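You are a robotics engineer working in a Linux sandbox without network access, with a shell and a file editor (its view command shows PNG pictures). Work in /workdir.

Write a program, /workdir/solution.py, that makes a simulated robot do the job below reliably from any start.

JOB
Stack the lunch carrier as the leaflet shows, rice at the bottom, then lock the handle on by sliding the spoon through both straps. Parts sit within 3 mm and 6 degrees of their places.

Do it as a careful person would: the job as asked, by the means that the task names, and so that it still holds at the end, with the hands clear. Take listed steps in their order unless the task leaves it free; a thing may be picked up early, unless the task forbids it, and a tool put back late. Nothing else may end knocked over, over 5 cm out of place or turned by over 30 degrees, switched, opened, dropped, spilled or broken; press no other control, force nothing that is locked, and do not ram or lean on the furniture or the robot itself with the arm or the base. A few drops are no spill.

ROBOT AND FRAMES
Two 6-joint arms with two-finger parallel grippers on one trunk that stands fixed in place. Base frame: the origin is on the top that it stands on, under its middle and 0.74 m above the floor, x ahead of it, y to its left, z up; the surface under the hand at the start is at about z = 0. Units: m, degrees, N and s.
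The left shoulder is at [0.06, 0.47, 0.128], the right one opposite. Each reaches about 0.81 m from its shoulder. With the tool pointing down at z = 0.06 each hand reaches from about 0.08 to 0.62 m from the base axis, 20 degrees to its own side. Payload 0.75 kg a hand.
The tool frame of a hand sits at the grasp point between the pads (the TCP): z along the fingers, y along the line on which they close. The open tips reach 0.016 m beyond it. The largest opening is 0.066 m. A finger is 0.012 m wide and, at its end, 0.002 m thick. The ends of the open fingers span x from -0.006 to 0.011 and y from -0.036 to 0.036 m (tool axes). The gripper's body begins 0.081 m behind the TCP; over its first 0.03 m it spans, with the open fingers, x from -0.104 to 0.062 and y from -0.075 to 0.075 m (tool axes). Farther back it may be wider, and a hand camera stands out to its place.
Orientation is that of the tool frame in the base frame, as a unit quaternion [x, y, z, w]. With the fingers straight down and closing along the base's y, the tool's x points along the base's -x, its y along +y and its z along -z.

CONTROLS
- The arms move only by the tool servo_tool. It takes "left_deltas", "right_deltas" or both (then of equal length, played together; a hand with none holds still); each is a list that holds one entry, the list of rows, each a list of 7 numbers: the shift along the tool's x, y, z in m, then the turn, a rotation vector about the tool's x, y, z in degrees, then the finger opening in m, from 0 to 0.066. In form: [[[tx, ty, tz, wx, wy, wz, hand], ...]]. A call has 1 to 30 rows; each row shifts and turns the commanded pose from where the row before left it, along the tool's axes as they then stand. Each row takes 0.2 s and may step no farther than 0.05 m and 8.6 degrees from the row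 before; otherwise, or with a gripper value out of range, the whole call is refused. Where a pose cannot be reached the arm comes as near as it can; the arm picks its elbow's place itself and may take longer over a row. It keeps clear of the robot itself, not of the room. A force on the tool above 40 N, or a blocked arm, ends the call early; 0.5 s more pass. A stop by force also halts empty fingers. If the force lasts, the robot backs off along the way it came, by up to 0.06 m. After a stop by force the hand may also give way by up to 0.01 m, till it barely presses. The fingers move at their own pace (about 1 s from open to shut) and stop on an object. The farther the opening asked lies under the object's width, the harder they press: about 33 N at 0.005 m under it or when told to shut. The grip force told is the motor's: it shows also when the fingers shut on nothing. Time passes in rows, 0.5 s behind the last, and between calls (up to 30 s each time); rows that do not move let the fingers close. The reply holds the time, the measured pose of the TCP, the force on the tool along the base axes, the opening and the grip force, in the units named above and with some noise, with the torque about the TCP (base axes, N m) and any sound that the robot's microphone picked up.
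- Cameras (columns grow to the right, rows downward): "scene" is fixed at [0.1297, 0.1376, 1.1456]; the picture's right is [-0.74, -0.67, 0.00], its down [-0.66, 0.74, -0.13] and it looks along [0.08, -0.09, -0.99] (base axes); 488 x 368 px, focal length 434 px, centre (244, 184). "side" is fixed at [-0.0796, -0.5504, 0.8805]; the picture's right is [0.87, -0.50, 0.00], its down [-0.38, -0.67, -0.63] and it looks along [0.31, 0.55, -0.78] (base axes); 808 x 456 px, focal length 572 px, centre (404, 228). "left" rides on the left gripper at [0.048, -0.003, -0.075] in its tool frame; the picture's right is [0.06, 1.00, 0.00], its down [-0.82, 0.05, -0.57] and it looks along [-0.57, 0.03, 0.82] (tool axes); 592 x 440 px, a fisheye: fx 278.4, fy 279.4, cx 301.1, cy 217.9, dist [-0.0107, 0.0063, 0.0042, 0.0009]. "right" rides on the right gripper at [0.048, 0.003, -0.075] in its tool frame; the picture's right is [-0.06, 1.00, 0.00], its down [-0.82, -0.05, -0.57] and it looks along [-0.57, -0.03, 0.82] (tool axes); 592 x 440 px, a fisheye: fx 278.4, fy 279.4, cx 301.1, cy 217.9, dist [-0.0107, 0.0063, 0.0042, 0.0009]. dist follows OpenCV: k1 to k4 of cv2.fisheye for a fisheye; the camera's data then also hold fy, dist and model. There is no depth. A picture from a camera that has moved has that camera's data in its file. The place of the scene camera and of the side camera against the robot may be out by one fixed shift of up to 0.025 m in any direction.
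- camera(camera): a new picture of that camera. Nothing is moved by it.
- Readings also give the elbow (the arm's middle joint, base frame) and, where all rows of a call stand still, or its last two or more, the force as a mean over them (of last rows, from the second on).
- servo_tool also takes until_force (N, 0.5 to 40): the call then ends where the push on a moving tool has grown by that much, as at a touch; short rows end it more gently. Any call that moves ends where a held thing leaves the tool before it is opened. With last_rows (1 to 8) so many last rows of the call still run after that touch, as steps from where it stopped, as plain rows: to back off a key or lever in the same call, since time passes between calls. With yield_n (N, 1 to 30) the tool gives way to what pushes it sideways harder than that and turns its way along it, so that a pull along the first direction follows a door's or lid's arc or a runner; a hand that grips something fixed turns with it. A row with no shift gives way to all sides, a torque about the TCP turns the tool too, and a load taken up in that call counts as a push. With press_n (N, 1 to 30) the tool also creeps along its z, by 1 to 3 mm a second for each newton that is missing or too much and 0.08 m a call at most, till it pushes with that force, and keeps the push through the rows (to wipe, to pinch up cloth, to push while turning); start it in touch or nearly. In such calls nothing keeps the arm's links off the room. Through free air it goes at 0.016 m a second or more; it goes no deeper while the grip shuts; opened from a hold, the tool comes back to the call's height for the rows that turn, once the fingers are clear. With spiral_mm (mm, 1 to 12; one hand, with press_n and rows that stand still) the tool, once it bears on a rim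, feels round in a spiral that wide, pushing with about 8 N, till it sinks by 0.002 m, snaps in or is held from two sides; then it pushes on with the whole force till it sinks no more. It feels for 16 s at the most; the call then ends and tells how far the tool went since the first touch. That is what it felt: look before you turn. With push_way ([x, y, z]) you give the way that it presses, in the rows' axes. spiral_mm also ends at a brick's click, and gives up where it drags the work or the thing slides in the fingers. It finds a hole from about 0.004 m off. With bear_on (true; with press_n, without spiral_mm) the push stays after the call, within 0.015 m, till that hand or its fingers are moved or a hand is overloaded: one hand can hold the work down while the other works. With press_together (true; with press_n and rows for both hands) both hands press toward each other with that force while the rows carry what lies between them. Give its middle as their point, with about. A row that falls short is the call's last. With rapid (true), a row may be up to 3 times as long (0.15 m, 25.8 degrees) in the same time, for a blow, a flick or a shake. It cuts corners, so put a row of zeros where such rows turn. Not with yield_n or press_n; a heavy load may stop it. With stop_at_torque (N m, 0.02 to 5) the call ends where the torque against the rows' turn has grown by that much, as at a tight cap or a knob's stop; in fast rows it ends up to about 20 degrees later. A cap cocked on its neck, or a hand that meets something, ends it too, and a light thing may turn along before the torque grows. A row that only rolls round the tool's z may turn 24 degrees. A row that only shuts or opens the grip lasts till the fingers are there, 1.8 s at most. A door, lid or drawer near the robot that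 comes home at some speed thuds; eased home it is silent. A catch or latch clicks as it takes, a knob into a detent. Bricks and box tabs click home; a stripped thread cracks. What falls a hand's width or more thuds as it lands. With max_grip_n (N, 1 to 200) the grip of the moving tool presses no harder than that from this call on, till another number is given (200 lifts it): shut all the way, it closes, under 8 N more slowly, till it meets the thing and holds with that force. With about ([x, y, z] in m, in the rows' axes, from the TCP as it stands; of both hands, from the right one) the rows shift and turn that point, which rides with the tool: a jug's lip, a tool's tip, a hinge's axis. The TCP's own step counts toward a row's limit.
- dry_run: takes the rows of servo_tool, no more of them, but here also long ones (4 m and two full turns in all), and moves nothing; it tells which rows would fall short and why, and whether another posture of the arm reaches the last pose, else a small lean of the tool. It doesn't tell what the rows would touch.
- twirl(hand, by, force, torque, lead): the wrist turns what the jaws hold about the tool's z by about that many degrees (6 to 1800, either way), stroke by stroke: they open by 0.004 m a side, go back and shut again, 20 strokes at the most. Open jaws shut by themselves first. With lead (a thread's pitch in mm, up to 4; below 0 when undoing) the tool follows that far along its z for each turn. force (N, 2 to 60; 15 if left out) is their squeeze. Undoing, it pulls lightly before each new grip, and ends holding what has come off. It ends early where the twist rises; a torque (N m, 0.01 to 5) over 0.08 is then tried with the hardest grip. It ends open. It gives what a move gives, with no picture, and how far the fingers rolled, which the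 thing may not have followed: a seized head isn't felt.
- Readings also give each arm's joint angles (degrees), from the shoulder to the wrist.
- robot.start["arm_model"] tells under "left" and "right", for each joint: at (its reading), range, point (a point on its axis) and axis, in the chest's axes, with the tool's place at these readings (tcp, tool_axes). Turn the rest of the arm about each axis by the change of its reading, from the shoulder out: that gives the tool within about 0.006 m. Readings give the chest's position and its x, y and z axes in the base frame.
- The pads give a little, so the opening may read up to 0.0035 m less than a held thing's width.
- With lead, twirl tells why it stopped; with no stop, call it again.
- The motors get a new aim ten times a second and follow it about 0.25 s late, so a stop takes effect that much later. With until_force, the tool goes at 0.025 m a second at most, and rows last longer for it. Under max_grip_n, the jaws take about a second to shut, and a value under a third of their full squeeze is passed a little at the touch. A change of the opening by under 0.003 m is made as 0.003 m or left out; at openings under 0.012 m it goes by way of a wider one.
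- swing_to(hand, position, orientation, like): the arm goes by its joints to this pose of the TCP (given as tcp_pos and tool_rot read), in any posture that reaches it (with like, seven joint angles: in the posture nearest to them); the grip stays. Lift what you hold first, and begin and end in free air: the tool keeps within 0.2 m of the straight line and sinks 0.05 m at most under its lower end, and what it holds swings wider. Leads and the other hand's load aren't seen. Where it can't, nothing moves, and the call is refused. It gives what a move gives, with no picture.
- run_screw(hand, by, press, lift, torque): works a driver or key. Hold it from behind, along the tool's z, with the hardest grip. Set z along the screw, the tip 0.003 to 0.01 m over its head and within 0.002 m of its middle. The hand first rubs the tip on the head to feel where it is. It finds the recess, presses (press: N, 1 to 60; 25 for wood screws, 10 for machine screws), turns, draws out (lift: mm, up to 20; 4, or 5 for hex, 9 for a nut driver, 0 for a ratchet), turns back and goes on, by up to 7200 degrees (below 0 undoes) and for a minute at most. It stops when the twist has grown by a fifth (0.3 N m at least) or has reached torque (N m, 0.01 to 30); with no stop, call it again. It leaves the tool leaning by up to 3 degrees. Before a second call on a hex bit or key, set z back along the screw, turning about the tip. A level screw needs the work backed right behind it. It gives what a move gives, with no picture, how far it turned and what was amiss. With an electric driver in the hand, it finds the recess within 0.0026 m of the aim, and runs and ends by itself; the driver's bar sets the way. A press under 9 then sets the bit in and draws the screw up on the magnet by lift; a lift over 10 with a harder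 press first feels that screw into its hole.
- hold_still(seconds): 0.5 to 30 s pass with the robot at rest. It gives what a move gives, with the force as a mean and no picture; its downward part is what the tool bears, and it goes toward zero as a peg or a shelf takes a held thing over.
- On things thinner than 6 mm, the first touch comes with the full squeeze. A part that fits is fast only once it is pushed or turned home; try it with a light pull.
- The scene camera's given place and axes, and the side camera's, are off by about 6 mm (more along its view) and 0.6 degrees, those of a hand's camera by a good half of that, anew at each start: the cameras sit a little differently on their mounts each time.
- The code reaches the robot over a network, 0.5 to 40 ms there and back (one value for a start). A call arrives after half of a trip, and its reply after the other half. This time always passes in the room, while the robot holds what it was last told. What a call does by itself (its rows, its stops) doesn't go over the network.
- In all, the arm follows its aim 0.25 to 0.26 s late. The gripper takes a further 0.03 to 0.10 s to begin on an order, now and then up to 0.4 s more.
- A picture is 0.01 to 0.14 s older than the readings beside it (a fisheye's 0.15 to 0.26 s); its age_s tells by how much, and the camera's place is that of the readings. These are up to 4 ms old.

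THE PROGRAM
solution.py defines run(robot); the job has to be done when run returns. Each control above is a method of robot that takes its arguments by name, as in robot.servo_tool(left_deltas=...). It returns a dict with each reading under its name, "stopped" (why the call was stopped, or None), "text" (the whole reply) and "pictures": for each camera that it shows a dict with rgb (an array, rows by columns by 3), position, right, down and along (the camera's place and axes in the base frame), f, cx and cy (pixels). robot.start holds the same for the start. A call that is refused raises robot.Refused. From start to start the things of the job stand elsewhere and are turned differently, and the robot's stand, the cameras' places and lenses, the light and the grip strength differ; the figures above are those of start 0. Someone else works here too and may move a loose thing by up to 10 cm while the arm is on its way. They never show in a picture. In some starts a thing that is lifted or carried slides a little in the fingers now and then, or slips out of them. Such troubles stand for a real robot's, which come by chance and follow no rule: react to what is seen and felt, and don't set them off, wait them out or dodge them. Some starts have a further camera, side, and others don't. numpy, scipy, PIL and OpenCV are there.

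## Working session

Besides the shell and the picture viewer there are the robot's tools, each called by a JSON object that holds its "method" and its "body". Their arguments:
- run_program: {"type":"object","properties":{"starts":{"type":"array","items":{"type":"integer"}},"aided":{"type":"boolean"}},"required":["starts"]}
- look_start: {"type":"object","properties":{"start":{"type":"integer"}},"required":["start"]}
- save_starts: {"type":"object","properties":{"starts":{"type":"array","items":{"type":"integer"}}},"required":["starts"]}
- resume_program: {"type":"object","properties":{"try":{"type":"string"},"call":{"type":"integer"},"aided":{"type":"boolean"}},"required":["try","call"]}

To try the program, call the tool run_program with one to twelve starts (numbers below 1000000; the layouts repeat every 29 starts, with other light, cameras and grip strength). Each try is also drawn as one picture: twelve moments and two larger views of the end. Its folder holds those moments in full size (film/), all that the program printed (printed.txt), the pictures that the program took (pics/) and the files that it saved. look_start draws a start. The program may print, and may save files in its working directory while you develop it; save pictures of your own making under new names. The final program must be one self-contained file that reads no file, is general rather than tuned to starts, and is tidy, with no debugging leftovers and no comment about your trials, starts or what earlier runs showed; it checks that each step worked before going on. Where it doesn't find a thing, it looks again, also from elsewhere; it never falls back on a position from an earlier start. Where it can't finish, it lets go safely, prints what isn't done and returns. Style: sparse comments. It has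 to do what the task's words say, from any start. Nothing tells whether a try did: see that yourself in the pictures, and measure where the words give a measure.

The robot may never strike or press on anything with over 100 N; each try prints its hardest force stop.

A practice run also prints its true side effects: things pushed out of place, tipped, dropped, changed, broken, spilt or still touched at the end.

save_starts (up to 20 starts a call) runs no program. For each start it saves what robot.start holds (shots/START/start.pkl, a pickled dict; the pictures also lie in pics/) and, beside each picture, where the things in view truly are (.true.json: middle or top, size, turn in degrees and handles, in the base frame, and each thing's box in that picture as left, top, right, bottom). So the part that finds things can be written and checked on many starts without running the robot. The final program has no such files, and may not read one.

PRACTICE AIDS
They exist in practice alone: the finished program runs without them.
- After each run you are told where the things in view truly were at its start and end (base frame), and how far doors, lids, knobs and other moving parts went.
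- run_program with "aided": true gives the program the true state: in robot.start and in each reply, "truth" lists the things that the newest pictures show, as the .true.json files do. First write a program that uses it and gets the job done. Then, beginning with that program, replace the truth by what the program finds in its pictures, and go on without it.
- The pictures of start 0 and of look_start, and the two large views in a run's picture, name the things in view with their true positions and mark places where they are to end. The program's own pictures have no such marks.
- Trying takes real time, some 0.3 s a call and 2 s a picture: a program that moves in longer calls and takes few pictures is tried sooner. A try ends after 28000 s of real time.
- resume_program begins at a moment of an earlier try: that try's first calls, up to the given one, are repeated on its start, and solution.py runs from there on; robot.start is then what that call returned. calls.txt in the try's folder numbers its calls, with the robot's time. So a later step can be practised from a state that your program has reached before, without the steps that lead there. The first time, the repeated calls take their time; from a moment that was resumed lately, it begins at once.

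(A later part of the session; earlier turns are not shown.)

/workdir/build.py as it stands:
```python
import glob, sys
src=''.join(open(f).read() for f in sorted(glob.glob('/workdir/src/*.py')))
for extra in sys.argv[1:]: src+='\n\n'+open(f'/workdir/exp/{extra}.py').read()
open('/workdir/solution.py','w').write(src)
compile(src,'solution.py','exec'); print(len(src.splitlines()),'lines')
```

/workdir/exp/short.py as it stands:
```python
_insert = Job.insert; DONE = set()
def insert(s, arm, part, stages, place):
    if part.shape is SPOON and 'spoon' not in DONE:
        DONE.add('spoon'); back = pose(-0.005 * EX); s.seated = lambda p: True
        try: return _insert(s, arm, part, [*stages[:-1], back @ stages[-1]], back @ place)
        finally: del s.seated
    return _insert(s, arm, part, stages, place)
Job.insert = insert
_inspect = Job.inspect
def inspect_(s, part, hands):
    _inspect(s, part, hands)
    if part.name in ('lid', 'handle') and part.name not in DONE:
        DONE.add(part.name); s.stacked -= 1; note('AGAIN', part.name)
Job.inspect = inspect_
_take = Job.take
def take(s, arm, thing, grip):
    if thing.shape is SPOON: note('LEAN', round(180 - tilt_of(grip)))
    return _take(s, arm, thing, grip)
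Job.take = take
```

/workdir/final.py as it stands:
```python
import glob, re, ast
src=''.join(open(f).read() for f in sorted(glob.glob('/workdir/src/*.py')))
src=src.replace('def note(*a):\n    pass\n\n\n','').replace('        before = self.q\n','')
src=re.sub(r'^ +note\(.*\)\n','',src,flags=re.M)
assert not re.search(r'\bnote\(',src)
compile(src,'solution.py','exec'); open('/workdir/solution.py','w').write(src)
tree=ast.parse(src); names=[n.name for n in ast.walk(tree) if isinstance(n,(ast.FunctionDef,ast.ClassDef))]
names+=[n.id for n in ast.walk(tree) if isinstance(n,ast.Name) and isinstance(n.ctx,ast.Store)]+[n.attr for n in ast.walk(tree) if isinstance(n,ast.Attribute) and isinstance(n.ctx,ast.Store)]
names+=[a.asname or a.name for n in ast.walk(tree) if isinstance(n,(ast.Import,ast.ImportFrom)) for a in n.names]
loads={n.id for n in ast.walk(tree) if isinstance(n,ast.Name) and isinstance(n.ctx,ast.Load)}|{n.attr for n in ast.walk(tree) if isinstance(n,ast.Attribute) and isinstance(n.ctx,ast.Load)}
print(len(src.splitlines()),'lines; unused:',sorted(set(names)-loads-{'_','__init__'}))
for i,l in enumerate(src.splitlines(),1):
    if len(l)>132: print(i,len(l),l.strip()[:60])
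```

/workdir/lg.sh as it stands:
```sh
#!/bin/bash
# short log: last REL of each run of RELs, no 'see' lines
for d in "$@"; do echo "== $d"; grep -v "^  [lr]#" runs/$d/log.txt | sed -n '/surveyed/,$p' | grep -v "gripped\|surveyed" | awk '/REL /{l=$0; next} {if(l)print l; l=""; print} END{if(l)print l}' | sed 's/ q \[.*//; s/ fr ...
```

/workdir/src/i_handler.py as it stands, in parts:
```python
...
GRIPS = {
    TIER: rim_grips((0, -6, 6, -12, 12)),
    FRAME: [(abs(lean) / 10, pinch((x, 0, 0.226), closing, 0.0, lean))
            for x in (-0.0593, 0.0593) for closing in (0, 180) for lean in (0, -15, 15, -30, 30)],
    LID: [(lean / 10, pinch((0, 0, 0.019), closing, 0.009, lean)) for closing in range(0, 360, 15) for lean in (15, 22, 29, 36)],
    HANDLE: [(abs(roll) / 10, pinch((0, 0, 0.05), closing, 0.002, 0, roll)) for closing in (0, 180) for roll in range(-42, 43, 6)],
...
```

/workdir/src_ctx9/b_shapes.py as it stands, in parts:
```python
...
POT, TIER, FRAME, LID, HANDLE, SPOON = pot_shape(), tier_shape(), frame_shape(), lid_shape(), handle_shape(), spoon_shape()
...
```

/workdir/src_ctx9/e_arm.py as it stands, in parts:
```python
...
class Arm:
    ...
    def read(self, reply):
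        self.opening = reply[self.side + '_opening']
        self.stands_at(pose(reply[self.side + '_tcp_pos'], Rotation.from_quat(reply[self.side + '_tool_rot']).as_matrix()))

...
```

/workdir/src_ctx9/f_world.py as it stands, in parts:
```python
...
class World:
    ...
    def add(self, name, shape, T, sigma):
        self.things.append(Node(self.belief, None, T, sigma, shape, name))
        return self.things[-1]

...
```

```bash
cd /workdir && for d in 039_start2974 039_start2978 039_start2945; do ./lg.sh $d | sed -n '1p;/AGAIN lid/,$p' | grep -v "take" | cut -c1-130; done
```

```text
== 039_start2974
[345 625s] AGAIN lid
[373 666s] REL lid est [-0.1,0.5,216.8] y15.0 t0.6 true [0.0,-0.0,216.0] y32 t0
[406 720s] REL handle est [0.2,-0.8,279.4] y-0.1 t0.1 true [0.7,-2.9,279.0] y0 t0
[406 720s] centred 1 [  0.   0. 252.] [ 0.1 -0.8 -1.7]
[413 727s] REL handle est [0.8,0.0,258.5] y-0.1 t0.1 true [1.5,-1.7,259.0] y0 t0
[413 727s] centred 2 [  0.    0.  229.7] [ 0.7  0.  -0.3]
[417 730s] REL handle est [0.7,-1.4,257.1] y-0.1 t2.7 true [1.7,-2.7,257.0] y0 t3
[417 730s] AGAIN handle
[442 763s] REL handle est [0.1,-0.1,280.4] y0.0 t0.0 true [0.2,-1.0,280.0] y0 t0
[442 763s] centred 0 [  0.   0. 252.] [ 0.1 -0.1 -0.7]
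[455 774s] REL handle est [-0.3,-0.1,258.3] y-0.1 t0.2 true [0.2,-1.0,259.0] y0 t0
[455 774s] centred 6 [  0.    0.  229.7] [-0.2 -0.2 -0.5]
[459 778s] REL handle est [-0.6,-1.8,257.3] y-0.2 t3.1 true [-0.2,-3.2,257.0] y0 t5
[460 783s] LEAN 10
[521 856s] REL spoon est [-28.6,-0.5,232.3] y-0.2 t0.1 true [-27.6,-0.7,231.0] y0 t1
[521 856s] centred 0 [-28.1   0.  232.3] [-0.5 -0.5  0.2]
[525 860s] REL spoon est [-28.0,-0.6,231.0] y0.2 t0.0 true [-27.6,-0.7,230.0] y0 t3
[525 860s] TROUBLE the spoon does not sit in its place
[532 876s] LEAN 10
[547 895s] REL spoon est [-23.5,-0.4,231.5] y-0.0 t0.4 true [-23.5,-0.7,231.0] y0 t6
[547 895s] centred 0 [-23.1   0.  232.3] [-0.4 -0.4 -0.7]
[553 899s] REL handle est [-0.6,-1.7,257.3] y0.0 t3.3 true [-0.2,-3.2,257.0] y0 t3
[580 938s] REL handle est [-0.1,0.4,258.7] y-0.1 t0.1 true [0.2,-1.0,259.0] y0 t0
[580 938s] centred 2 [  0.    0.3 229.7] [-0.1  0.1 -0.1]
[584 942s] REL handle est [-0.1,-1.5,257.3] y-0.1 t3.0 true [0.7,-2.9,257.0] y0 t3
[617 982s] REL handle est [-0.1,0.8,258.0] y-0.1 t0.0 true [0.0,-0.0,258.0] y0 t0
[617 982s] centred 12 [  0.    1.  229.7] [-0.1 -0.1 -0.8]
[625 989s] REL spoon est [-22.9,-0.2,231.4] y0.1 t0.3 true [-22.6,-0.5,231.0] y0 t0
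[627 999s] end real 1438 cpu 143
== 039_start2978
[314 546s] AGAIN lid
[364 621s] REL lid est [0.0,-0.4,216.6] y15.0 t0.2 true [0.4,-0.9,216.0] y26 t0
[385 657s] REL handle est [-0.2,-0.2,280.9] y0.1 t0.5 true [0.9,-1.8,281.0] y0 t1
[385 657s] centred 0 [  0.   0. 252.] [-0.3  0.1 -0.2]
[395 667s] REL handle est [0.2,-0.0,258.3] y0.2 t0.2 true [0.4,-0.9,259.0] y0 t0
[395 667s] centred 5 [  0.    0.  229.7] [ 0.1 -0.  -0.5]
[399 670s] REL handle est [0.4,-0.3,257.7] y0.0 t0.1 true [0.4,-0.9,258.0] y0 t0
[399 670s] AGAIN handle
[429 703s] REL handle est [0.1,0.3,280.7] y0.1 t0.1 true [1.3,-0.5,281.0] y0 t0
[429 703s] centred 0 [  0.   0. 252.] [ 0.1  0.2 -0.5]
[436 710s] REL handle est [0.5,-0.1,257.7] y0.2 t0.2 true [1.8,-1.4,258.0] y0 t0
[436 710s] centred 2 [  0.    0.  229.7] [ 0.6 -0.  -1.1]
[440 713s] REL handle est [0.5,-0.1,257.7] y0.2 t0.2 true [1.3,-0.5,258.0] y0 t0
[441 717s] LEAN 10
[499 787s] REL spoon est [-27.8,-0.1,233.5] y-0.2 t0.3 true [-27.3,-1.1,233.0] y0 t1
[499 787s] centred 0 [-28.1   0.  232.3] [ 0.3 -0.1  1.3]
[503 790s] REL spoon est [-27.9,-0.3,231.3] y0.0 t0.9 true [-27.3,-1.1,231.0] y0 t3
[503 790s] TROUBLE the spoon does not sit in its place
[510 804s] LEAN 10
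[524 821s] REL spoon est [-22.8,-0.8,231.8] y-0.3 t0.1 true [-22.4,-2.0,232.0] y0 t3
[524 821s] centred 0 [-23.1   0.  232.3] [ 0.3 -0.8 -0.3]
[530 825s] REL handle est [0.3,-1.9,257.6] y0.3 t3.9 true [0.4,-3.1,258.0] y0 t4
[571 879s] REL handle est [0.1,0.4,259.7] y0.1 t0.1 true [0.4,-0.9,260.0] y0 t0
[571 879s] centred 13 [  0.    0.5 229.7] [ 0.1 -0.1  0.9]
[579 888s] REL spoon est [-24.1,0.2,231.6] y-0.1 t0.3 true [-22.8,-1.1,231.0] y0 t0
[583 906s] end real 1305 cpu 130
== 039_start2945
[295 537s] AGAIN lid
[331 586s] REL lid est [0.9,-1.5,216.7] y45.0 t0.4 true [0.6,-1.9,216.0] y61 t0
[364 637s] REL handle est [-0.5,-0.3,281.1] y-0.1 t0.1 true [0.3,-1.0,281.0] y0 t0
[364 637s] centred 0 [  0.   0. 252.] [-0.5 -0.2 -0.3]
[371 644s] REL handle est [0.3,-0.1,258.2] y-0.1 t0.2 true [0.3,-1.0,258.0] y0 t0
[371 644s] centred 2 [  0.    0.  229.7] [ 0.3 -0.2 -0.8]
[375 647s] REL handle est [-0.2,-1.3,257.6] y-0.1 t2.7 true [0.6,-1.9,257.0] y0 t3
[375 647s] AGAIN handle
[404 681s] REL handle est [0.1,-0.1,280.3] y0.1 t0.2 true [0.3,-1.0,281.0] y0 t0
[404 681s] centred 2 [  0.   0. 252.] [-0.  -0.1 -1.1]
[410 686s] REL handle est [-0.3,-0.1,259.7] y-0.2 t0.3 true [0.3,-1.0,260.0] y0 t0
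[410 686s] centred 1 [  0.    0.  229.7] [-0.4 -0.   0.7]
[414 689s] REL handle est [-0.2,-1.3,257.5] y-0.1 t2.7 true [-0.4,-2.2,257.0] y0 t3
[415 695s] LEAN 10
[482 772s] REL spoon est [-27.9,0.2,232.8] y-0.1 t0.0 true [-27.2,0.0,232.0] y-1 t0
[482 772s] centred 0 [-28.1   0.  232.3] [0.2 0.2 0.5]
[486 775s] REL spoon est [-27.5,0.1,230.6] y-0.4 t0.3 true [-27.2,0.0,230.0] y-1 t3
[486 775s] TROUBLE the spoon does not sit in its place
[493 791s] LEAN 10
[513 812s] REL spoon est [-23.0,-0.2,232.0] y-0.1 t0.1 true [-21.8,-0.4,232.0] y0 t3
[513 812s] centred 0 [-23.1   0.  232.3] [ 0.1 -0.2 -0.4]
[519 816s] REL handle est [-0.3,-1.6,257.4] y0.0 t2.8 true [-0.4,-2.2,257.0] y0 t3
[534 841s] REL handle est [0.6,0.3,258.9] y-0.1 t0.6 true [1.2,-0.7,259.0] y-1 t1
[534 841s] centred 0 [  0.    0.5 229.7] [ 0.3 -0.1 -0.1]
[538 845s] REL handle est [0.3,-1.3,257.4] y0.0 t3.0 true [0.6,-1.9,257.0] y0 t3
[564 884s] REL handle est [0.6,0.8,258.7] y-0.3 t0.3 true [1.0,0.3,259.0] y0 t0
[564 884s] centred 4 [  0.    0.9 229.7] [ 0.7 -0.  -0.4]
[572 891s] REL spoon est [-21.8,0.4,231.2] y0.2 t0.4 true [-21.2,0.8,231.0] y0 t0
[574 900s] end real 1313 cpu 131
```

```bash
cd /workdir && python - <<'E'
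s=open('exp/short.py').read()
s=s.replace("DONE = set()","DONE = {'lid', 'handle'}").replace("        DONE.add('spoon');","        GRIPS[SPOON] = GRIPS[SPOON][-1:]; DONE.add('spoon');")
open('exp/short20.py','w').write(s)
E
python build.py rec log short20
```

```text
1968 lines
```

{"method": "run_program", "body": {"starts": [2974,2978,2972], "aided": true}}

```text
start 2974: the program ran to its end; ended at 994 s after 630 calls; force stops 0; side effects: none; picture: runs/040_start2974/film.png
truly, at the start (base frame, m): carrier frame middle [0.21, 0.133, 0.124], turned 9.0 degrees; rice tier middle [0.367, 0.101, 0.023], turned 91.0 degrees; sambar tier middle [0.149, -0.055, 0.029], turned -176.0 degrees; kootu tier middle [0.248, 0.538, 0.031], turned -146.0 degrees; beans tier middle [0.247, 0.315, 0.031], turned 49.0 degrees; beetroot tier middle [0.44, 0.546, 0.03], turned -40.0 degrees; carrier lid middle [0.241, -0.284, 0.02], turned -164.0 degrees; carrier handle middle [0.335, -0.065, 0.037], turned -90.0 degrees; locking spoon middle [0.403, -0.172, 0.019], turned -90.0 degrees; draining board middle [0.295, -0.135, 0.01], turned -90.0 degrees; lunch carrier leaflet middle [0.58, 0.13, 0.133], turned -90.0 degrees; draining board middle [0.315, 0.419, 0.004], turned -83.0 degrees
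truly, at the end (base frame, m): carrier frame middle [0.21, 0.108, 0.124], turned 76.0 degrees; rice tier middle [0.21, 0.108, 0.027], turned -104.0 degrees; sambar tier middle [0.211, 0.107, 0.067], turned -104.0 degrees; kootu tier middle [0.211, 0.108, 0.107], turned 76.0 degrees; beans tier middle [0.21, 0.108, 0.147], turned -104.0 degrees; beetroot tier middle [0.21, 0.108, 0.187], turned 77.0 degrees; carrier lid middle [0.21, 0.109, 0.216], turned 66.0 degrees; carrier handle middle [0.21, 0.109, 0.258], turned -104.0 degrees; locking spoon middle [0.205, 0.088, 0.231], turned -104.0 degrees; draining board middle [0.315, 0.419, 0.004], turned -83.0 degrees; draining board middle [0.295, -0.135, 0.01], turned -90.0 degrees; lunch carrier leaflet middle [0.58, 0.13, 0.133], turned -90.0 degrees
the rice is not where it was
the right arm stopped in row 8 (right hand): the held thing left the tool; the commanded pose is now the measured one
the spoon does not sit in its place
the carrier is stacked and locked

start 2978: the program ran to its end; ended at 759 s after 480 calls; force stops 0; side effects: none; picture: runs/040_start2978/film.png
truly, at the start (base frame, m): carrier frame middle [0.31, 0.08, 0.124], turned -90.0 degrees; rice tier middle [0.417, 0.265, 0.031], turned -90.0 degrees; sambar tier middle [0.207, -0.093, 0.031], turned 4.0 degrees; kootu tier middle [0.236, 0.465, 0.031], turned -108.0 degrees; beans tier middle [0.179, 0.229, 0.027], turned -100.0 degrees; beetroot tier middle [0.423, 0.498, 0.031], turned -103.0 degrees; carrier lid middle [0.251, -0.284, 0.02], turned 9.0 degrees; carrier handle middle [0.376, -0.093, 0.037], turned -91.0 degrees; locking spoon middle [0.443, -0.201, 0.019], turned -91.0 degrees; draining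 board middle [0.335, -0.162, 0.01], turned -91.0 degrees; draining board middle [0.345, 0.345, 0.004], turned -90.0 degrees; lunch carrier leaflet middle [0.631, 0.161, 0.133], turned -89.0 degrees
truly, at the end (base frame, m): carrier frame middle [0.3, 0.07, 0.124], turned -114.0 degrees; rice tier middle [0.3, 0.069, 0.027], turned -114.0 degrees; sambar tier middle [0.299, 0.069, 0.067], turned 66.0 degrees; kootu tier middle [0.3, 0.069, 0.107], turned 66.0 degrees; beans tier middle [0.3, 0.068, 0.147], turned 66.0 degrees; beetroot tier middle [0.301, 0.069, 0.187], turned -114.0 degrees; carrier lid middle [0.302, 0.069, 0.216], turned 89.0 degrees; carrier handle middle [0.301, 0.071, 0.258], turned -114.0 degrees; locking spoon middle [0.291, 0.05, 0.231], turned -114.0 degrees; draining board middle [0.345, 0.345, 0.004], turned -90.0 degrees; draining board middle [0.335, -0.162, 0.01], turned -91.0 degrees; lunch carrier leaflet middle [0.631, 0.161, 0.133], turned -89.0 degrees
the spoon does not sit in its place
the carrier is stacked and locked

start 2972: the program ran to its end; ended at 852 s after 559 calls; force stops 0; side effects: none; picture: runs/040_start2972/film.png
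truly, at the start (base frame, m): carrier frame middle [0.272, 0.084, 0.124], turned 111.0 degrees; rice tier middle [0.417, 0.265, 0.031], turned -90.0 degrees; sambar tier middle [0.283, -0.088, 0.031], turned -94.0 degrees; kootu tier middle [0.239, 0.505, 0.03], turned 24.0 degrees; beans tier middle [0.196, 0.263, 0.029], turned 89.0 degrees; beetroot tier middle [0.463, 0.434, 0.031], turned 65.0 degrees; carrier lid middle [0.24, -0.251, 0.02], turned 56.0 degrees; carrier handle middle [0.394, -0.106, 0.037], turned -94.0 degrees; locking spoon middle [0.455, -0.218, 0.019], turned -94.0 degrees; draining board middle [0.345, 0.345, 0.004], turned -90.0 degrees; draining board middle [0.349, -0.173, 0.01], turned -94.0 degrees; lunch carrier leaflet middle [0.625, 0.097, 0.133], turned -86.0 degrees
truly, at the end (base frame, m): carrier frame middle [0.279, 0.07, 0.124], turned 68.0 degrees; rice tier middle [0.279, 0.069, 0.027], turned -113.0 degrees; sambar tier middle [0.279, 0.068, 0.067], turned -113.0 degrees; kootu tier middle [0.28, 0.069, 0.107], turned 67.0 degrees; beans tier middle [0.279, 0.069, 0.147], turned 67.0 degrees; beetroot tier middle [0.28, 0.069, 0.187], turned -112.0 degrees; carrier lid middle [0.279, 0.068, 0.216], turned -86.0 degrees; carrier handle middle [0.279, 0.069, 0.258], turned -112.0 degrees; locking spoon middle [0.269, 0.049, 0.231], turned -112.0 degrees; draining board middle [0.345, 0.345, 0.004], turned -90.0 degrees; draining board middle [0.349, -0.173, 0.01], turned -94.0 degrees; lunch carrier leaflet middle [0.625, 0.097, 0.133], turned -86.0 degrees
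the left arm stopped in row 9 (left hand): the held thing left the tool; the commanded pose is now the measured one
the spoon does not sit in its place
the carrier is stacked and locked
```

```bash
cd /workdir && for d in 040_start2974 040_start2978 040_start2972; do ./lg.sh $d | sed -n '1p;/LEAN 20/,$p' | grep -v "take\|centred" | cut -c1-130; done; python final.py; cp solution.py final_v6.py
```

```text
== 040_start2974
[486 805s] LEAN 20
[511 834s] REL spoon est [-22.9,-0.3,232.8] y-0.0 t0.3 true [-21.6,-0.2,232.0] y0 t3
[517 838s] REL handle est [0.2,-1.7,257.1] y0.0 t3.1 true [0.5,-1.9,257.0] y0 t3
[537 872s] REL handle est [-0.3,0.6,259.4] y-0.1 t0.1 true [1.0,0.2,260.0] y0 t0
[541 876s] REL handle est [-0.4,2.7,257.7] y-0.3 t3.7 true [0.5,2.2,258.0] y0 t4
[582 928s] REL handle est [0.0,-0.0,257.6] y0.0 t0.0 true [1.2,-0.7,258.0] y0 t0
[586 932s] REL handle est [-0.1,-1.7,257.1] y-0.0 t3.0 true [0.5,-1.9,257.0] y0 t3
[619 970s] REL handle est [0.1,0.5,259.1] y0.0 t0.0 true [1.0,0.2,259.0] y0 t0
[628 983s] REL spoon est [-22.4,-0.4,231.3] y-0.1 t0.3 true [-20.6,0.0,231.0] y0 t0
[630 994s] end real 1357 cpu 124
== 040_start2978
[446 716s] LEAN 20
[468 742s] REL spoon est [-23.1,0.7,233.3] y0.2 t0.1 true [-21.9,0.1,234.0] y0 t0
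[478 749s] REL spoon est [-23.0,1.0,231.5] y0.3 t0.1 true [-21.9,0.1,231.0] y0 t0
[480 759s] end real 1018 cpu 96
== 040_start2972
[528 809s] LEAN 20
[547 831s] REL spoon est [-23.1,0.4,231.7] y-0.1 t0.1 true [-24.1,1.0,231.0] y0 t1
[557 843s] REL spoon est [-23.3,0.9,231.9] y0.4 t0.1 true [-23.2,1.4,231.0] y0 t0
[559 852s] end real 1131 cpu 108
1854 lines; unused: ['run']
```

{"method": "run_program", "body": {"starts": [2980,2981,2982,2983,2984,2985,2986,2987,2988,2989,2990,2991]}}

```text
start 2980: the program ran to its end; ended at 883 s after 546 calls; force stops 0; side effects: none; picture: runs/041_start2980/film.png
truly, at the start (base frame, m): carrier frame middle [0.247, 0.084, 0.124], turned 133.0 degrees; rice tier middle [0.416, 0.274, 0.031], turned -93.0 degrees; sambar tier middle [0.231, -0.101, 0.031], turned -101.0 degrees; kootu tier middle [0.254, 0.465, 0.031], turned 87.0 degrees; beans tier middle [0.285, 0.292, 0.031], turned 96.0 degrees; beetroot tier middle [0.361, 0.455, 0.031], turned 54.0 degrees; carrier lid middle [0.334, -0.312, 0.02], turned 174.0 degrees; carrier handle middle [0.385, -0.111, 0.037], turned -89.0 degrees; locking spoon middle [0.454, -0.218, 0.019], turned -89.0 degrees; draining board middle [0.346, -0.182, 0.01], turned -89.0 degrees; lunch carrier leaflet middle [0.621, 0.066, 0.133], turned -91.0 degrees; draining board middle [0.349, 0.358, 0.004], turned -93.0 degrees
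truly, at the end (base frame, m): carrier frame middle [0.284, 0.056, 0.124], turned 66.0 degrees; rice tier middle [0.285, 0.055, 0.027], turned 66.0 degrees; sambar tier middle [0.284, 0.054, 0.067], turned -113.0 degrees; kootu tier middle [0.285, 0.054, 0.107], turned 66.0 degrees; beans tier middle [0.284, 0.054, 0.147], turned 66.0 degrees; beetroot tier middle [0.284, 0.054, 0.187], turned -114.0 degrees; carrier lid middle [0.285, 0.054, 0.216], turned 106.0 degrees; carrier handle middle [0.283, 0.055, 0.258], turned -113.0 degrees; locking spoon middle [0.274, 0.035, 0.231], turned -113.0 degrees; draining board middle [0.349, 0.358, 0.004], turned -93.0 degrees; draining board middle [0.346, -0.182, 0.01], turned -89.0 degrees; lunch carrier leaflet middle [0.621, 0.066, 0.133], turned -91.0 degrees
the rice is not where it was
the spoon has turned in the fingers
the carrier is stacked and locked

start 2981: the program ran to its end; ended at 1265 s after 758 calls; force stops 0; side effects: none; picture: runs/041_start2981/film.png
truly, at the start (base frame, m): carrier frame middle [0.31, 0.08, 0.124], turned -90.0 degrees; rice tier middle [0.373, 0.245, 0.031], turned 90.0 degrees; sambar tier middle [0.247, -0.082, 0.031], turned 148.0 degrees; kootu tier middle [0.222, 0.446, 0.031], turned 82.0 degrees; beans tier middle [0.202, 0.244, 0.03], turned 69.0 degrees; beetroot tier middle [0.444, 0.497, 0.031], turned 139.0 degrees; carrier lid middle [0.32, -0.269, 0.02], turned -8.0 degrees; carrier handle middle [0.393, -0.12, 0.037], turned -91.0 degrees; locking spoon middle [0.459, -0.229, 0.019], turned -91.0 degrees; lunch carrier leaflet middle [0.615, 0.047, 0.133], turned -88.0 degrees; draining board middle [0.345, 0.345, 0.004], turned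 -90.0 degrees; draining board middle [0.352, -0.189, 0.01], turned -91.0 degrees
truly, at the end (base frame, m): carrier frame middle [0.286, 0.052, 0.124], turned -114.0 degrees; rice tier middle [0.286, 0.051, 0.027], turned -114.0 degrees; sambar tier middle [0.286, 0.052, 0.067], turned -114.0 degrees; kootu tier middle [0.286, 0.051, 0.107], turned -114.0 degrees; beans tier middle [0.286, 0.052, 0.147], turned -114.0 degrees; beetroot tier middle [0.286, 0.053, 0.187], turned -114.0 degrees; carrier lid middle [0.287, 0.053, 0.216], turned 60.0 degrees; carrier handle middle [0.286, 0.052, 0.258], turned -114.0 degrees; locking spoon middle [0.277, 0.032, 0.231], turned -113.0 degrees; draining board middle [0.345, 0.345, 0.004], turned -90.0 degrees; draining board middle [0.352, -0.189, 0.01], turned -91.0 degrees; lunch carrier leaflet middle [0.615, 0.047, 0.133], turned -88.0 degrees
the rice is caught on its way in
the rice is caught on its way in
the rice is caught on its way in
the spoon has turned in the fingers
the spoon has turned in the fingers
the spoon has turned in the fingers
the spoon has turned in the fingers
the carrier is stacked and locked

start 2982: the program ran to its end; ended at 728 s after 420 calls; force stops 0; side effects: none; picture: runs/041_start2982/film.png
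truly, at the start (base frame, m): carrier frame middle [0.308, 0.084, 0.124], turned 45.0 degrees; rice tier middle [0.403, 0.264, 0.031], turned -92.0 degrees; sambar tier middle [0.263, -0.104, 0.031], turned -89.0 degrees; kootu tier middle [0.237, 0.516, 0.029], turned -58.0 degrees; beans tier middle [0.173, 0.266, 0.028], turned -31.0 degrees; beetroot tier middle [0.422, 0.505, 0.03], turned 43.0 degrees; carrier lid middle [0.308, -0.302, 0.02], turned 100.0 degrees; carrier handle middle [0.376, -0.112, 0.037], turned -89.0 degrees; locking spoon middle [0.446, -0.218, 0.019], turned -89.0 degrees; draining board middle [0.337, -0.183, 0.01], turned -89.0 degrees; lunch carrier leaflet middle [0.62, 0.071, 0.133], turned -85.0 degrees; draining board middle [0.334, 0.346, 0.004], turned -92.0 degrees
truly, at the end (base frame, m): carrier frame middle [0.275, 0.05, 0.124], turned 68.0 degrees; rice tier middle [0.275, 0.05, 0.027], turned 68.0 degrees; sambar tier middle [0.274, 0.05, 0.067], turned 68.0 degrees; kootu tier middle [0.275, 0.05, 0.107], turned 68.0 degrees; beans tier middle [0.275, 0.049, 0.147], turned 68.0 degrees; beetroot tier middle [0.275, 0.05, 0.187], turned -112.0 degrees; carrier lid middle [0.275, 0.051, 0.216], turned 154.0 degrees; carrier handle middle [0.275, 0.05, 0.258], turned -112.0 degrees; locking spoon middle [0.267, 0.028, 0.231], turned -112.0 degrees; draining board middle [0.334, 0.346, 0.004], turned -92.0 degrees; draining board middle [0.337, -0.183, 0.01], turned -89.0 degrees; lunch carrier leaflet middle [0.62, 0.071, 0.133], turned -85.0 degrees
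the carrier is stacked and locked

start 2983: the program ran to its end; ended at 923 s after 575 calls; force stops 0; side effects: none; picture: runs/041_start2983/film.png
truly, at the start (base frame, m): carrier frame middle [0.326, 0.087, 0.124], turned 176.0 degrees; rice tier middle [0.426, 0.254, 0.031], turned -31.0 degrees; sambar tier middle [0.27, -0.108, 0.031], turned -88.0 degrees; kootu tier middle [0.225, 0.453, 0.031], turned 110.0 degrees; beans tier middle [0.23, 0.274, 0.031], turned -1.0 degrees; beetroot tier middle [0.474, 0.509, 0.029], turned -60.0 degrees; carrier lid middle [0.289, -0.331, 0.02], turned -82.0 degrees; carrier handle middle [0.383, -0.113, 0.037], turned -88.0 degrees; locking spoon middle [0.455, -0.218, 0.019], turned -88.0 degrees; draining board middle [0.345, 0.345, 0.004], turned -90.0 degrees; lunch carrier leaflet middle [0.635, 0.069, 0.133], turned -89.0 degrees; draining board middle [0.345, -0.185, 0.01], turned -88.0 degrees
truly, at the end (base frame, m): carrier frame middle [0.277, 0.047, 0.124], turned -117.0 degrees; rice tier middle [0.277, 0.046, 0.027], turned 64.0 degrees; sambar tier middle [0.277, 0.045, 0.067], turned 63.0 degrees; kootu tier middle [0.277, 0.045, 0.107], turned -117.0 degrees; beans tier middle [0.278, 0.046, 0.147], turned 63.0 degrees; beetroot tier middle [0.277, 0.046, 0.187], turned -117.0 degrees; carrier lid middle [0.277, 0.047, 0.216], turned -155.0 degrees; carrier handle middle [0.278, 0.047, 0.258], turned -117.0 degrees; locking spoon middle [0.268, 0.026, 0.231], turned -117.0 degrees; draining board middle [0.345, 0.345, 0.004], turned -90.0 degrees; draining board middle [0.345, -0.185, 0.01], turned -88.0 degrees; lunch carrier leaflet middle [0.635, 0.069,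 0.133], turned -89.0 degrees
the left arm stopped in row 15 (left hand): the held thing left the tool; the commanded pose is now the measured one
the spoon does not sit in its place
the carrier is stacked and locked

start 2984: the program ran to its end; ended at 810 s after 492 calls; force stops 0; side effects: none; picture: runs/041_start2984/film.png
truly, at the start (base frame, m): carrier frame middle [0.299, 0.091, 0.124], turned 128.0 degrees; rice tier middle [0.398, 0.295, 0.031], turned -102.0 degrees; sambar tier middle [0.235, -0.093, 0.031], turned -38.0 degrees; kootu tier middle [0.261, 0.478, 0.031], turned -3.0 degrees; beans tier middle [0.257, 0.325, 0.031], turned -102.0 degrees; beetroot tier middle [0.48, 0.423, 0.031], turned 169.0 degrees; carrier lid middle [0.235, -0.289, 0.02], turned -75.0 degrees; carrier handle middle [0.394, -0.109, 0.037], turned -94.0 degrees; locking spoon middle [0.455, -0.221, 0.019], turned -94.0 degrees; draining board middle [0.349, -0.176, 0.01], turned -94.0 degrees; draining board middle [0.344, 0.388, 0.004], turned -102.0 degrees; lunch carrier leaflet middle [0.631, 0.003, 0.133], turned -91.0 degrees
truly, at the end (base frame, m): carrier frame middle [0.282, 0.064, 0.124], turned 64.0 degrees; rice tier middle [0.282, 0.065, 0.027], turned 64.0 degrees; sambar tier middle [0.283, 0.064, 0.067], turned 63.0 degrees; kootu tier middle [0.283, 0.064, 0.107], turned 63.0 degrees; beans tier middle [0.283, 0.064, 0.147], turned -117.0 degrees; beetroot tier middle [0.283, 0.064, 0.187], turned -116.0 degrees; carrier lid middle [0.282, 0.064, 0.216], turned -130.0 degrees; carrier handle middle [0.282, 0.064, 0.258], turned -116.0 degrees; locking spoon middle [0.27, 0.043, 0.231], turned -116.0 degrees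; draining board middle [0.344, 0.388, 0.004], turned -102.0 degrees; draining board middle [0.349, -0.176, 0.01], turned -94.0 degrees
the left arm stopped in row 15 (left hand): the held thing left the tool; the commanded pose is now the measured one
the carrier is stacked and locked

start 2985: the program ran to its end; ended at 817 s after 514 calls; force stops 0; side effects: none; picture: runs/041_start2985/film.png
truly, at the start (base frame, m): carrier frame middle [0.336, 0.068, 0.124], turned 81.0 degrees; rice tier middle [0.427, 0.27, 0.031], turned 97.0 degrees; sambar tier middle [0.238, -0.117, 0.031], turned -167.0 degrees; kootu tier middle [0.244, 0.467, 0.031], turned 96.0 degrees; beans tier middle [0.25, 0.296, 0.031], turned -97.0 degrees; beetroot tier middle [0.464, 0.485, 0.031], turned -154.0 degrees; carrier lid middle [0.346, -0.269, 0.02], turned 80.0 degrees; carrier handle middle [0.385, -0.115, 0.037], turned -90.0 degrees; locking spoon middle [0.453, -0.222, 0.019], turned -90.0 degrees; draining board middle [0.345, -0.185, 0.01], turned -90.0 degrees; lunch carrier leaflet middle [0.624, 0.09, 0.133], turned -86.0 degrees; draining board middle [0.331, 0.367, 0.004], turned -97.0 degrees
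truly, at the end (base frame, m): carrier frame middle [0.281, 0.053, 0.124], turned 67.0 degrees; rice tier middle [0.281, 0.052, 0.027], turned -113.0 degrees; sambar tier middle [0.282, 0.052, 0.067], turned 67.0 degrees; kootu tier middle [0.282, 0.052, 0.107], turned -113.0 degrees; beans tier middle [0.282, 0.053, 0.147], turned -113.0 degrees; beetroot tier middle [0.282, 0.052, 0.187], turned 67.0 degrees; carrier lid middle [0.282, 0.053, 0.216], turned -95.0 degrees; carrier handle middle [0.282, 0.054, 0.258], turned -113.0 degrees; locking spoon middle [0.273, 0.032, 0.231], turned -113.0 degrees; draining board middle [0.331, 0.367, 0.004], turned -97.0 degrees; draining board middle [0.345, -0.185, 0.01], turned -90.0 degrees; draining board middle [0.35, -0.38, -0.176], turned -90.0 degrees; lunch carrier leaflet middle [0.624, 0.09, 0.133], turned -86.0 degrees
the carrier is stacked and locked

start 2986: the program ran to its end; ended at 814 s after 491 calls; force stops 0; side effects: none; picture: runs/041_start2986/film.png
truly, at the start (base frame, m): carrier frame middle [0.334, 0.098, 0.124], turned -174.0 degrees; rice tier middle [0.421, 0.271, 0.031], turned 93.0 degrees; sambar tier middle [0.254, -0.106, 0.031], turned 163.0 degrees; kootu tier middle [0.259, 0.492, 0.031], turned -84.0 degrees; beans tier middle [0.212, 0.276, 0.029], turned 4.0 degrees; beetroot tier middle [0.438, 0.484, 0.031], turned 40.0 degrees; carrier lid middle [0.264, -0.315, 0.02], turned -146.0 degrees; carrier handle middle [0.385, -0.115, 0.037], turned -90.0 degrees; locking spoon middle [0.453, -0.223, 0.019], turned -90.0 degrees; draining board middle [0.345, -0.185, 0.01], turned -90.0 degrees; lunch carrier leaflet middle [0.638, -0.007,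 0.133], turned -92.0 degrees; draining board middle [0.349, 0.358, 0.004], turned -82.0 degrees
truly, at the end (base frame, m): carrier frame middle [0.285, 0.051, 0.124], turned -112.0 degrees; rice tier middle [0.286, 0.051, 0.027], turned 68.0 degrees; sambar tier middle [0.285, 0.05, 0.067], turned 67.0 degrees; kootu tier middle [0.286, 0.05, 0.107], turned 68.0 degrees; beans tier middle [0.285, 0.05, 0.147], turned -112.0 degrees; beetroot tier middle [0.285, 0.051, 0.187], turned 67.0 degrees; carrier lid middle [0.284, 0.051, 0.216], turned -94.0 degrees; carrier handle middle [0.285, 0.051, 0.258], turned -112.0 degrees; locking spoon middle [0.278, 0.03, 0.231], turned -112.0 degrees; draining board middle [0.349, 0.358, 0.004], turned -82.0 degrees; draining board middle [0.345, -0.185, 0.01], turned -90.0 degrees
the left arm stopped in row 14 (left hand): the held thing left the tool; the commanded pose is now the measured one
the carrier is stacked and locked

start 2987: the program ran to its end; ended at 792 s after 481 calls; force stops 0; side effects: none; picture: runs/041_start2987/film.png
truly, at the start (base frame, m): carrier frame middle [0.329, 0.071, 0.124], turned 164.0 degrees; rice tier middle [0.426, 0.239, 0.031], turned 81.0 degrees; sambar tier middle [0.259, -0.103, 0.031], turned -88.0 degrees; kootu tier middle [0.222, 0.424, 0.031], turned -69.0 degrees; beans tier middle [0.23, 0.256, 0.031], turned -76.0 degrees; beetroot tier middle [0.488, 0.444, 0.03], turned -153.0 degrees; carrier lid middle [0.235, -0.318, 0.02], turned 113.0 degrees; carrier handle middle [0.372, -0.109, 0.037], turned -88.0 degrees; locking spoon middle [0.444, -0.214, 0.019], turned -88.0 degrees; lunch carrier leaflet middle [0.641, 0.128,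 0.133], turned -91.0 degrees; draining board middle [0.347, 0.343, 0.004], turned -90.0 degrees; draining board middle [0.334, -0.18, 0.01], turned -88.0 degrees
truly, at the end (base frame, m): carrier frame middle [0.259, 0.046, 0.124], turned -112.0 degrees; rice tier middle [0.26, 0.046, 0.027], turned -112.0 degrees; sambar tier middle [0.259, 0.045, 0.067], turned 69.0 degrees; kootu tier middle [0.259, 0.044, 0.107], turned 68.0 degrees; beans tier middle [0.259, 0.045, 0.147], turned 68.0 degrees; beetroot tier middle [0.26, 0.045, 0.187], turned 68.0 degrees; carrier lid middle [0.26, 0.046, 0.216], turned 76.0 degrees; carrier handle middle [0.26, 0.048, 0.258], turned -112.0 degrees; locking spoon middle [0.251, 0.027, 0.231], turned -112.0 degrees; draining board middle [0.347, 0.343, 0.004], turned -90.0 degrees; draining board middle [0.334, -0.18, 0.01], turned -88.0 degrees; lunch carrier leaflet middle [0.641, 0.128, 0.133], turned -91.0 degrees
the carrier is stacked and locked

start 2988: the program ran to its end; ended at 810 s after 482 calls; force stops 0; side effects: none; picture: runs/041_start2988/film.png
truly, at the start (base frame, m): carrier frame middle [0.296, 0.074, 0.124], turned 157.0 degrees; rice tier middle [0.355, 0.255, 0.031], turned -165.0 degrees; sambar tier middle [0.23, -0.107, 0.031], turned -89.0 degrees; kootu tier middle [0.243, 0.488, 0.031], turned 79.0 degrees; beans tier middle [0.189, 0.288, 0.028], turned 175.0 degrees; beetroot tier middle [0.472, 0.495, 0.031], turned 99.0 degrees; carrier lid middle [0.26, -0.338, 0.02], turned -12.0 degrees; carrier handle middle [0.385, -0.115, 0.037], turned -90.0 degrees; locking spoon middle [0.453, -0.223, 0.019], turned -90.0 degrees; draining board middle [0.345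, -0.185, 0.01], turned -90.0 degrees; lunch carrier leaflet middle [0.62, 0.086, 0.133], turned -94.0 degrees; draining board middle [0.345, 0.345, 0.004], turned -90.0 degrees
truly, at the end (base frame, m): carrier frame middle [0.284, 0.052, 0.124], turned 67.0 degrees; rice tier middle [0.284, 0.051, 0.027], turned -113.0 degrees; sambar tier middle [0.284, 0.05, 0.067], turned -113.0 degrees; kootu tier middle [0.284, 0.051, 0.107], turned -113.0 degrees; beans tier middle [0.283, 0.052, 0.147], turned -112.0 degrees; beetroot tier middle [0.284, 0.052, 0.187], turned 67.0 degrees; carrier lid middle [0.285, 0.051, 0.216], turned -169.0 degrees; carrier handle middle [0.284, 0.052, 0.258], turned -113.0 degrees; locking spoon middle [0.275, 0.033, 0.231], turned -113.0 degrees; draining board middle [0.345, 0.345, 0.004], turned -90.0 degrees; draining board middle [0.345, -0.185, 0.01], turned -90.0 degrees; lunch carrier leaflet middle [0.62, 0.086, 0.133], turned -94.0 degrees
the spoon has turned in the fingers
the spoon has turned in the fingers
the carrier is stacked and locked

start 2989: the program ran to its end; ended at 746 s after 458 calls; force stops 0; side effects: none; picture: runs/041_start2989/film.png
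truly, at the start (base frame, m): carrier frame middle [0.288, 0.07, 0.124], turned 165.0 degrees; rice tier middle [0.438, 0.265, 0.031], turned 130.0 degrees; sambar tier middle [0.231, -0.116, 0.031], turned 155.0 degrees; kootu tier middle [0.269, 0.443, 0.031], turned 14.0 degrees; beans tier middle [0.228, 0.24, 0.031], turned 41.0 degrees; beetroot tier middle [0.467, 0.451, 0.031], turned 49.0 degrees; carrier lid middle [0.316, -0.344, 0.02], turned -31.0 degrees; carrier handle middle [0.374, -0.117, 0.037], turned -84.0 degrees; locking spoon middle [0.452, -0.218, 0.019], turned -84.0 degrees; draining board middle [0.341, -0.191, 0.01], turned -84.0 degrees; lunch carrier leaflet middle [0.63, 0.08, 0.133], turned -90.0 degrees; draining board middle [0.345, 0.345, 0.004], turned -90.0 degrees
truly, at the end (base frame, m): carrier frame middle [0.281, 0.04, 0.124], turned -113.0 degrees; rice tier middle [0.282, 0.039, 0.027], turned -113.0 degrees; sambar tier middle [0.282, 0.038, 0.067], turned 67.0 degrees; kootu tier middle [0.281, 0.039, 0.107], turned 67.0 degrees; beans tier middle [0.282, 0.039, 0.147], turned 67.0 degrees; beetroot tier middle [0.281, 0.039, 0.187], turned -113.0 degrees; carrier lid middle [0.281, 0.041, 0.216], turned -51.0 degrees; carrier handle middle [0.281, 0.039, 0.258], turned -113.0 degrees; locking spoon middle [0.271, 0.019, 0.231], turned -113.0 degrees; draining board middle [0.345, 0.345, 0.004], turned -90.0 degrees; draining board middle [0.341, -0.191, 0.01], turned -84.0 degrees; lunch carrier leaflet middle [0.63, 0.08, 0.133], turned -90.0 degrees
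the carrier is stacked and locked

start 2990: the program ran to its end; ended at 883 s after 549 calls; force stops 0; side effects: none; picture: runs/041_start2990/film.png
truly, at the start (base frame, m): carrier frame middle [0.363, 0.096, 0.124], turned 17.0 degrees; rice tier middle [0.431, 0.297, 0.031], turned -21.0 degrees; sambar tier middle [0.229, -0.087, 0.031], turned 71.0 degrees; kootu tier middle [0.258, 0.46, 0.031], turned 83.0 degrees; beans tier middle [0.212, 0.302, 0.031], turned -6.0 degrees; beetroot tier middle [0.431, 0.506, 0.031], turned -179.0 degrees; carrier lid middle [0.338, -0.346, 0.019], turned -74.0 degrees; carrier handle middle [0.385, -0.115, 0.037], turned -90.0 degrees; locking spoon middle [0.453, -0.223, 0.019], turned -90.0 degrees; draining board middle [0.345, -0.185, 0.01], turned -90.0 degrees; lunch carrier leaflet middle [0.63, 0.039, 0.133], turned -92.0 degrees; draining board middle [0.345, 0.368, 0.004], turned -97.0 degrees
truly, at the end (base frame, m): carrier frame middle [0.28, 0.05, 0.124], turned 67.0 degrees; rice tier middle [0.281, 0.05, 0.027], turned 67.0 degrees; sambar tier middle [0.281, 0.049, 0.067], turned 67.0 degrees; kootu tier middle [0.281, 0.048, 0.107], turned -113.0 degrees; beans tier middle [0.281, 0.049, 0.147], turned -113.0 degrees; beetroot tier middle [0.282, 0.05, 0.187], turned -113.0 degrees; carrier lid middle [0.281, 0.05, 0.216], turned -92.0 degrees; carrier handle middle [0.28, 0.05, 0.258], turned -113.0 degrees; locking spoon middle [0.27, 0.029, 0.231], turned -113.0 degrees; draining board middle [0.345, 0.368, 0.004], turned -96.0 degrees; draining board middle [0.345, -0.185, 0.01], turned -90.0 degrees; draining board middle [0.35, -0.38, -0.176], turned -90.0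 degrees; lunch carrier leaflet middle [0.63, 0.039, 0.133], turned -92.0 degrees
the left arm stopped in row 14 (left hand): the held thing left the tool; the commanded pose is now the measured one
the left arm stopped in row 7 (left hand): the held thing left the tool; the commanded pose is now the measured one
the carrier is stacked and locked

start 2991: the program ran to its end; ended at 788 s after 472 calls; force stops 0; side effects: none; picture: runs/041_start2991/film.png
truly, at the start (base frame, m): carrier frame middle [0.31, 0.08, 0.124], turned -90.0 degrees; rice tier middle [0.434, 0.255, 0.031], turned 81.0 degrees; sambar tier middle [0.207, -0.084, 0.03], turned -35.0 degrees; kootu tier middle [0.223, 0.485, 0.031], turned -108.0 degrees; beans tier middle [0.278, 0.294, 0.031], turned -99.0 degrees; beetroot tier middle [0.438, 0.469, 0.031], turned 107.0 degrees; carrier lid middle [0.314, -0.297, 0.02], turned 35.0 degrees; carrier handle middle [0.385, -0.115, 0.037], turned -90.0 degrees; locking spoon middle [0.453, -0.223, 0.019], turned -90.0 degrees; draining board middle [0.332, 0.354, 0.004], turned -90.0 degrees; lunch carrier leaflet middle [0.627, 0.074, 0.133], turned -93.0 degrees; draining board middle [0.345, -0.185, 0.01], turned -90.0 degrees; spice box lid middle [0.4, -0.38, -0.142], turned -90.0 degrees; draining board middle [0.35, -0.38, -0.176], turned -90.0 degrees
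truly, at the end (base frame, m): carrier frame middle [0.28, 0.05, 0.124], turned -113.0 degrees; rice tier middle [0.28, 0.049, 0.027], turned 66.0 degrees; sambar tier middle [0.279, 0.048, 0.067], turned 66.0 degrees; kootu tier middle [0.279, 0.049, 0.107], turned 66.0 degrees; beans tier middle [0.279, 0.049, 0.147], turned 66.0 degrees; beetroot tier middle [0.279, 0.05, 0.187], turned -113.0 degrees; carrier lid middle [0.279, 0.049, 0.216], turned -65.0 degrees; carrier handle middle [0.28, 0.051, 0.258], turned -113.0 degrees; locking spoon middle [0.27, 0.029, 0.231], turned -113.0 degrees; draining board middle [0.332, 0.354, 0.004], turned -90.0 degrees; draining board middle [0.345, -0.185, 0.01], turned -90.0 degrees; spice box lid middle [0.4, -0.38, -0.142], turned -90.0 degrees; draining board middle [0.35, -0.38, -0.176], turned -90.0 degrees; lunch carrier leaflet middle [0.627, 0.074, 0.133], turned -93.0 degrees
the right arm stopped in row 6 (right hand): the held thing left the tool; the commanded pose is now the measured one
the carrier is stacked and locked
```

```bash
cd /workdir && cat > meas.py <<'E'
import sys, numpy as np
for line in sys.stdin:
    n,*r=line.split(); P=np.array([list(map(float,x.split(','))) for x in r]); F=P[0]
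    u=np.array([np.cos(np.radians(F[2])),np.sin(np.radians(F[2]))]); u*=-np.sign(u[1])
    off=P[1:,:2]-F[:2]; off[-1]-=22.4*u
    yaw=np.abs((P[1:,2]-F[2]+90)%180-90); yaw[5]=0
    print(n,'worst mm',np.linalg.norm(off,axis=1).max().round(1),'spoon',np.linalg.norm(off[-1]).round(1),'worst deg',yaw.max())
E
python meas.py <<'E'
2980 284,56,66 285,55,66 284,54,-113 285,54,66 284,54,66 284,54,-114 285,54,106 283,55,-113 274,35,-113
2981 286,52,-114 286,51,-114 286,52,-114 286,51,-114 286,52,-114 286,53,-114 287,53,60 286,52,-114 277,32,-113
2982 275,50,68 275,50,68 274,50,68 275,50,68 275,49,68 275,50,-112 275,51,154 275,50,-112 267,28,-112
2983 277,47,-117 277,46,64 277,45,63 277,45,-117 278,46,63 277,46,-117 277,47,-155 278,47,-117 268,26,-117
2984 282,64,64 282,65,64 283,64,63 283,64,63 283,64,-117 283,64,-116 282,64,-130 282,64,-116 270,43,-116
2985 281,53,67 281,52,-113 282,52,67 282,52,-113 282,53,-113 282,52,67 282,53,-95 282,54,-113 273,32,-113
2986 285,51,-112 286,51,68 285,50,67 286,50,68 285,50,-112 285,51,67 284,51,-94 285,51,-112 278,30,-112
2987 259,46,-112 260,46,-112 259,45,69 259,44,68 259,45,68 260,45,68 260,46,76 260,48,-112 251,27,-112
2988 284,52,67 284,51,-113 284,50,-113 284,51,-113 283,52,-112 284,52,67 285,51,-169 284,52,-113 275,33,-113
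2989 281,40,-113 282,39,-113 282,38,67 281,39,67 282,39,67 281,39,-113 281,41,-51 281,39,-113 271,19,-113
2990 280,50,67 281,50,67 281,49,67 281,48,-113 281,49,-113 282,50,-113 281,50,-92 280,50,-113 270,29,-113
2991 280,50,-113 280,49,66 279,48,66 279,49,66 279,49,66 279,50,-113 279,49,-65 280,51,-113 270,29,-113
E
cmp solution.py final_v6.py
```

```text
2980 worst mm 2.2 spoon 1.0 worst deg 1.0
2981 worst mm 1.4 spoon 0.5 worst deg 1.0
2982 worst mm 1.3 spoon 1.3 worst deg 0.0
2983 worst mm 2.0 spoon 1.6 worst deg 1.0
2984 worst mm 2.3 spoon 2.3 worst deg 1.0
2985 worst mm 1.4 spoon 0.8 worst deg 0.0
2986 worst mm 1.4 spoon 1.4 worst deg 1.0
2987 worst mm 2.2 spoon 1.8 worst deg 1.0
2988 worst mm 2.0 spoon 1.6 worst deg 1.0
2989 worst mm 2.2 spoon 1.3 worst deg 0.0
2990 worst mm 2.2 spoon 1.3 worst deg 0.0
2991 worst mm 2.2 spoon 1.3 worst deg 1.0
```

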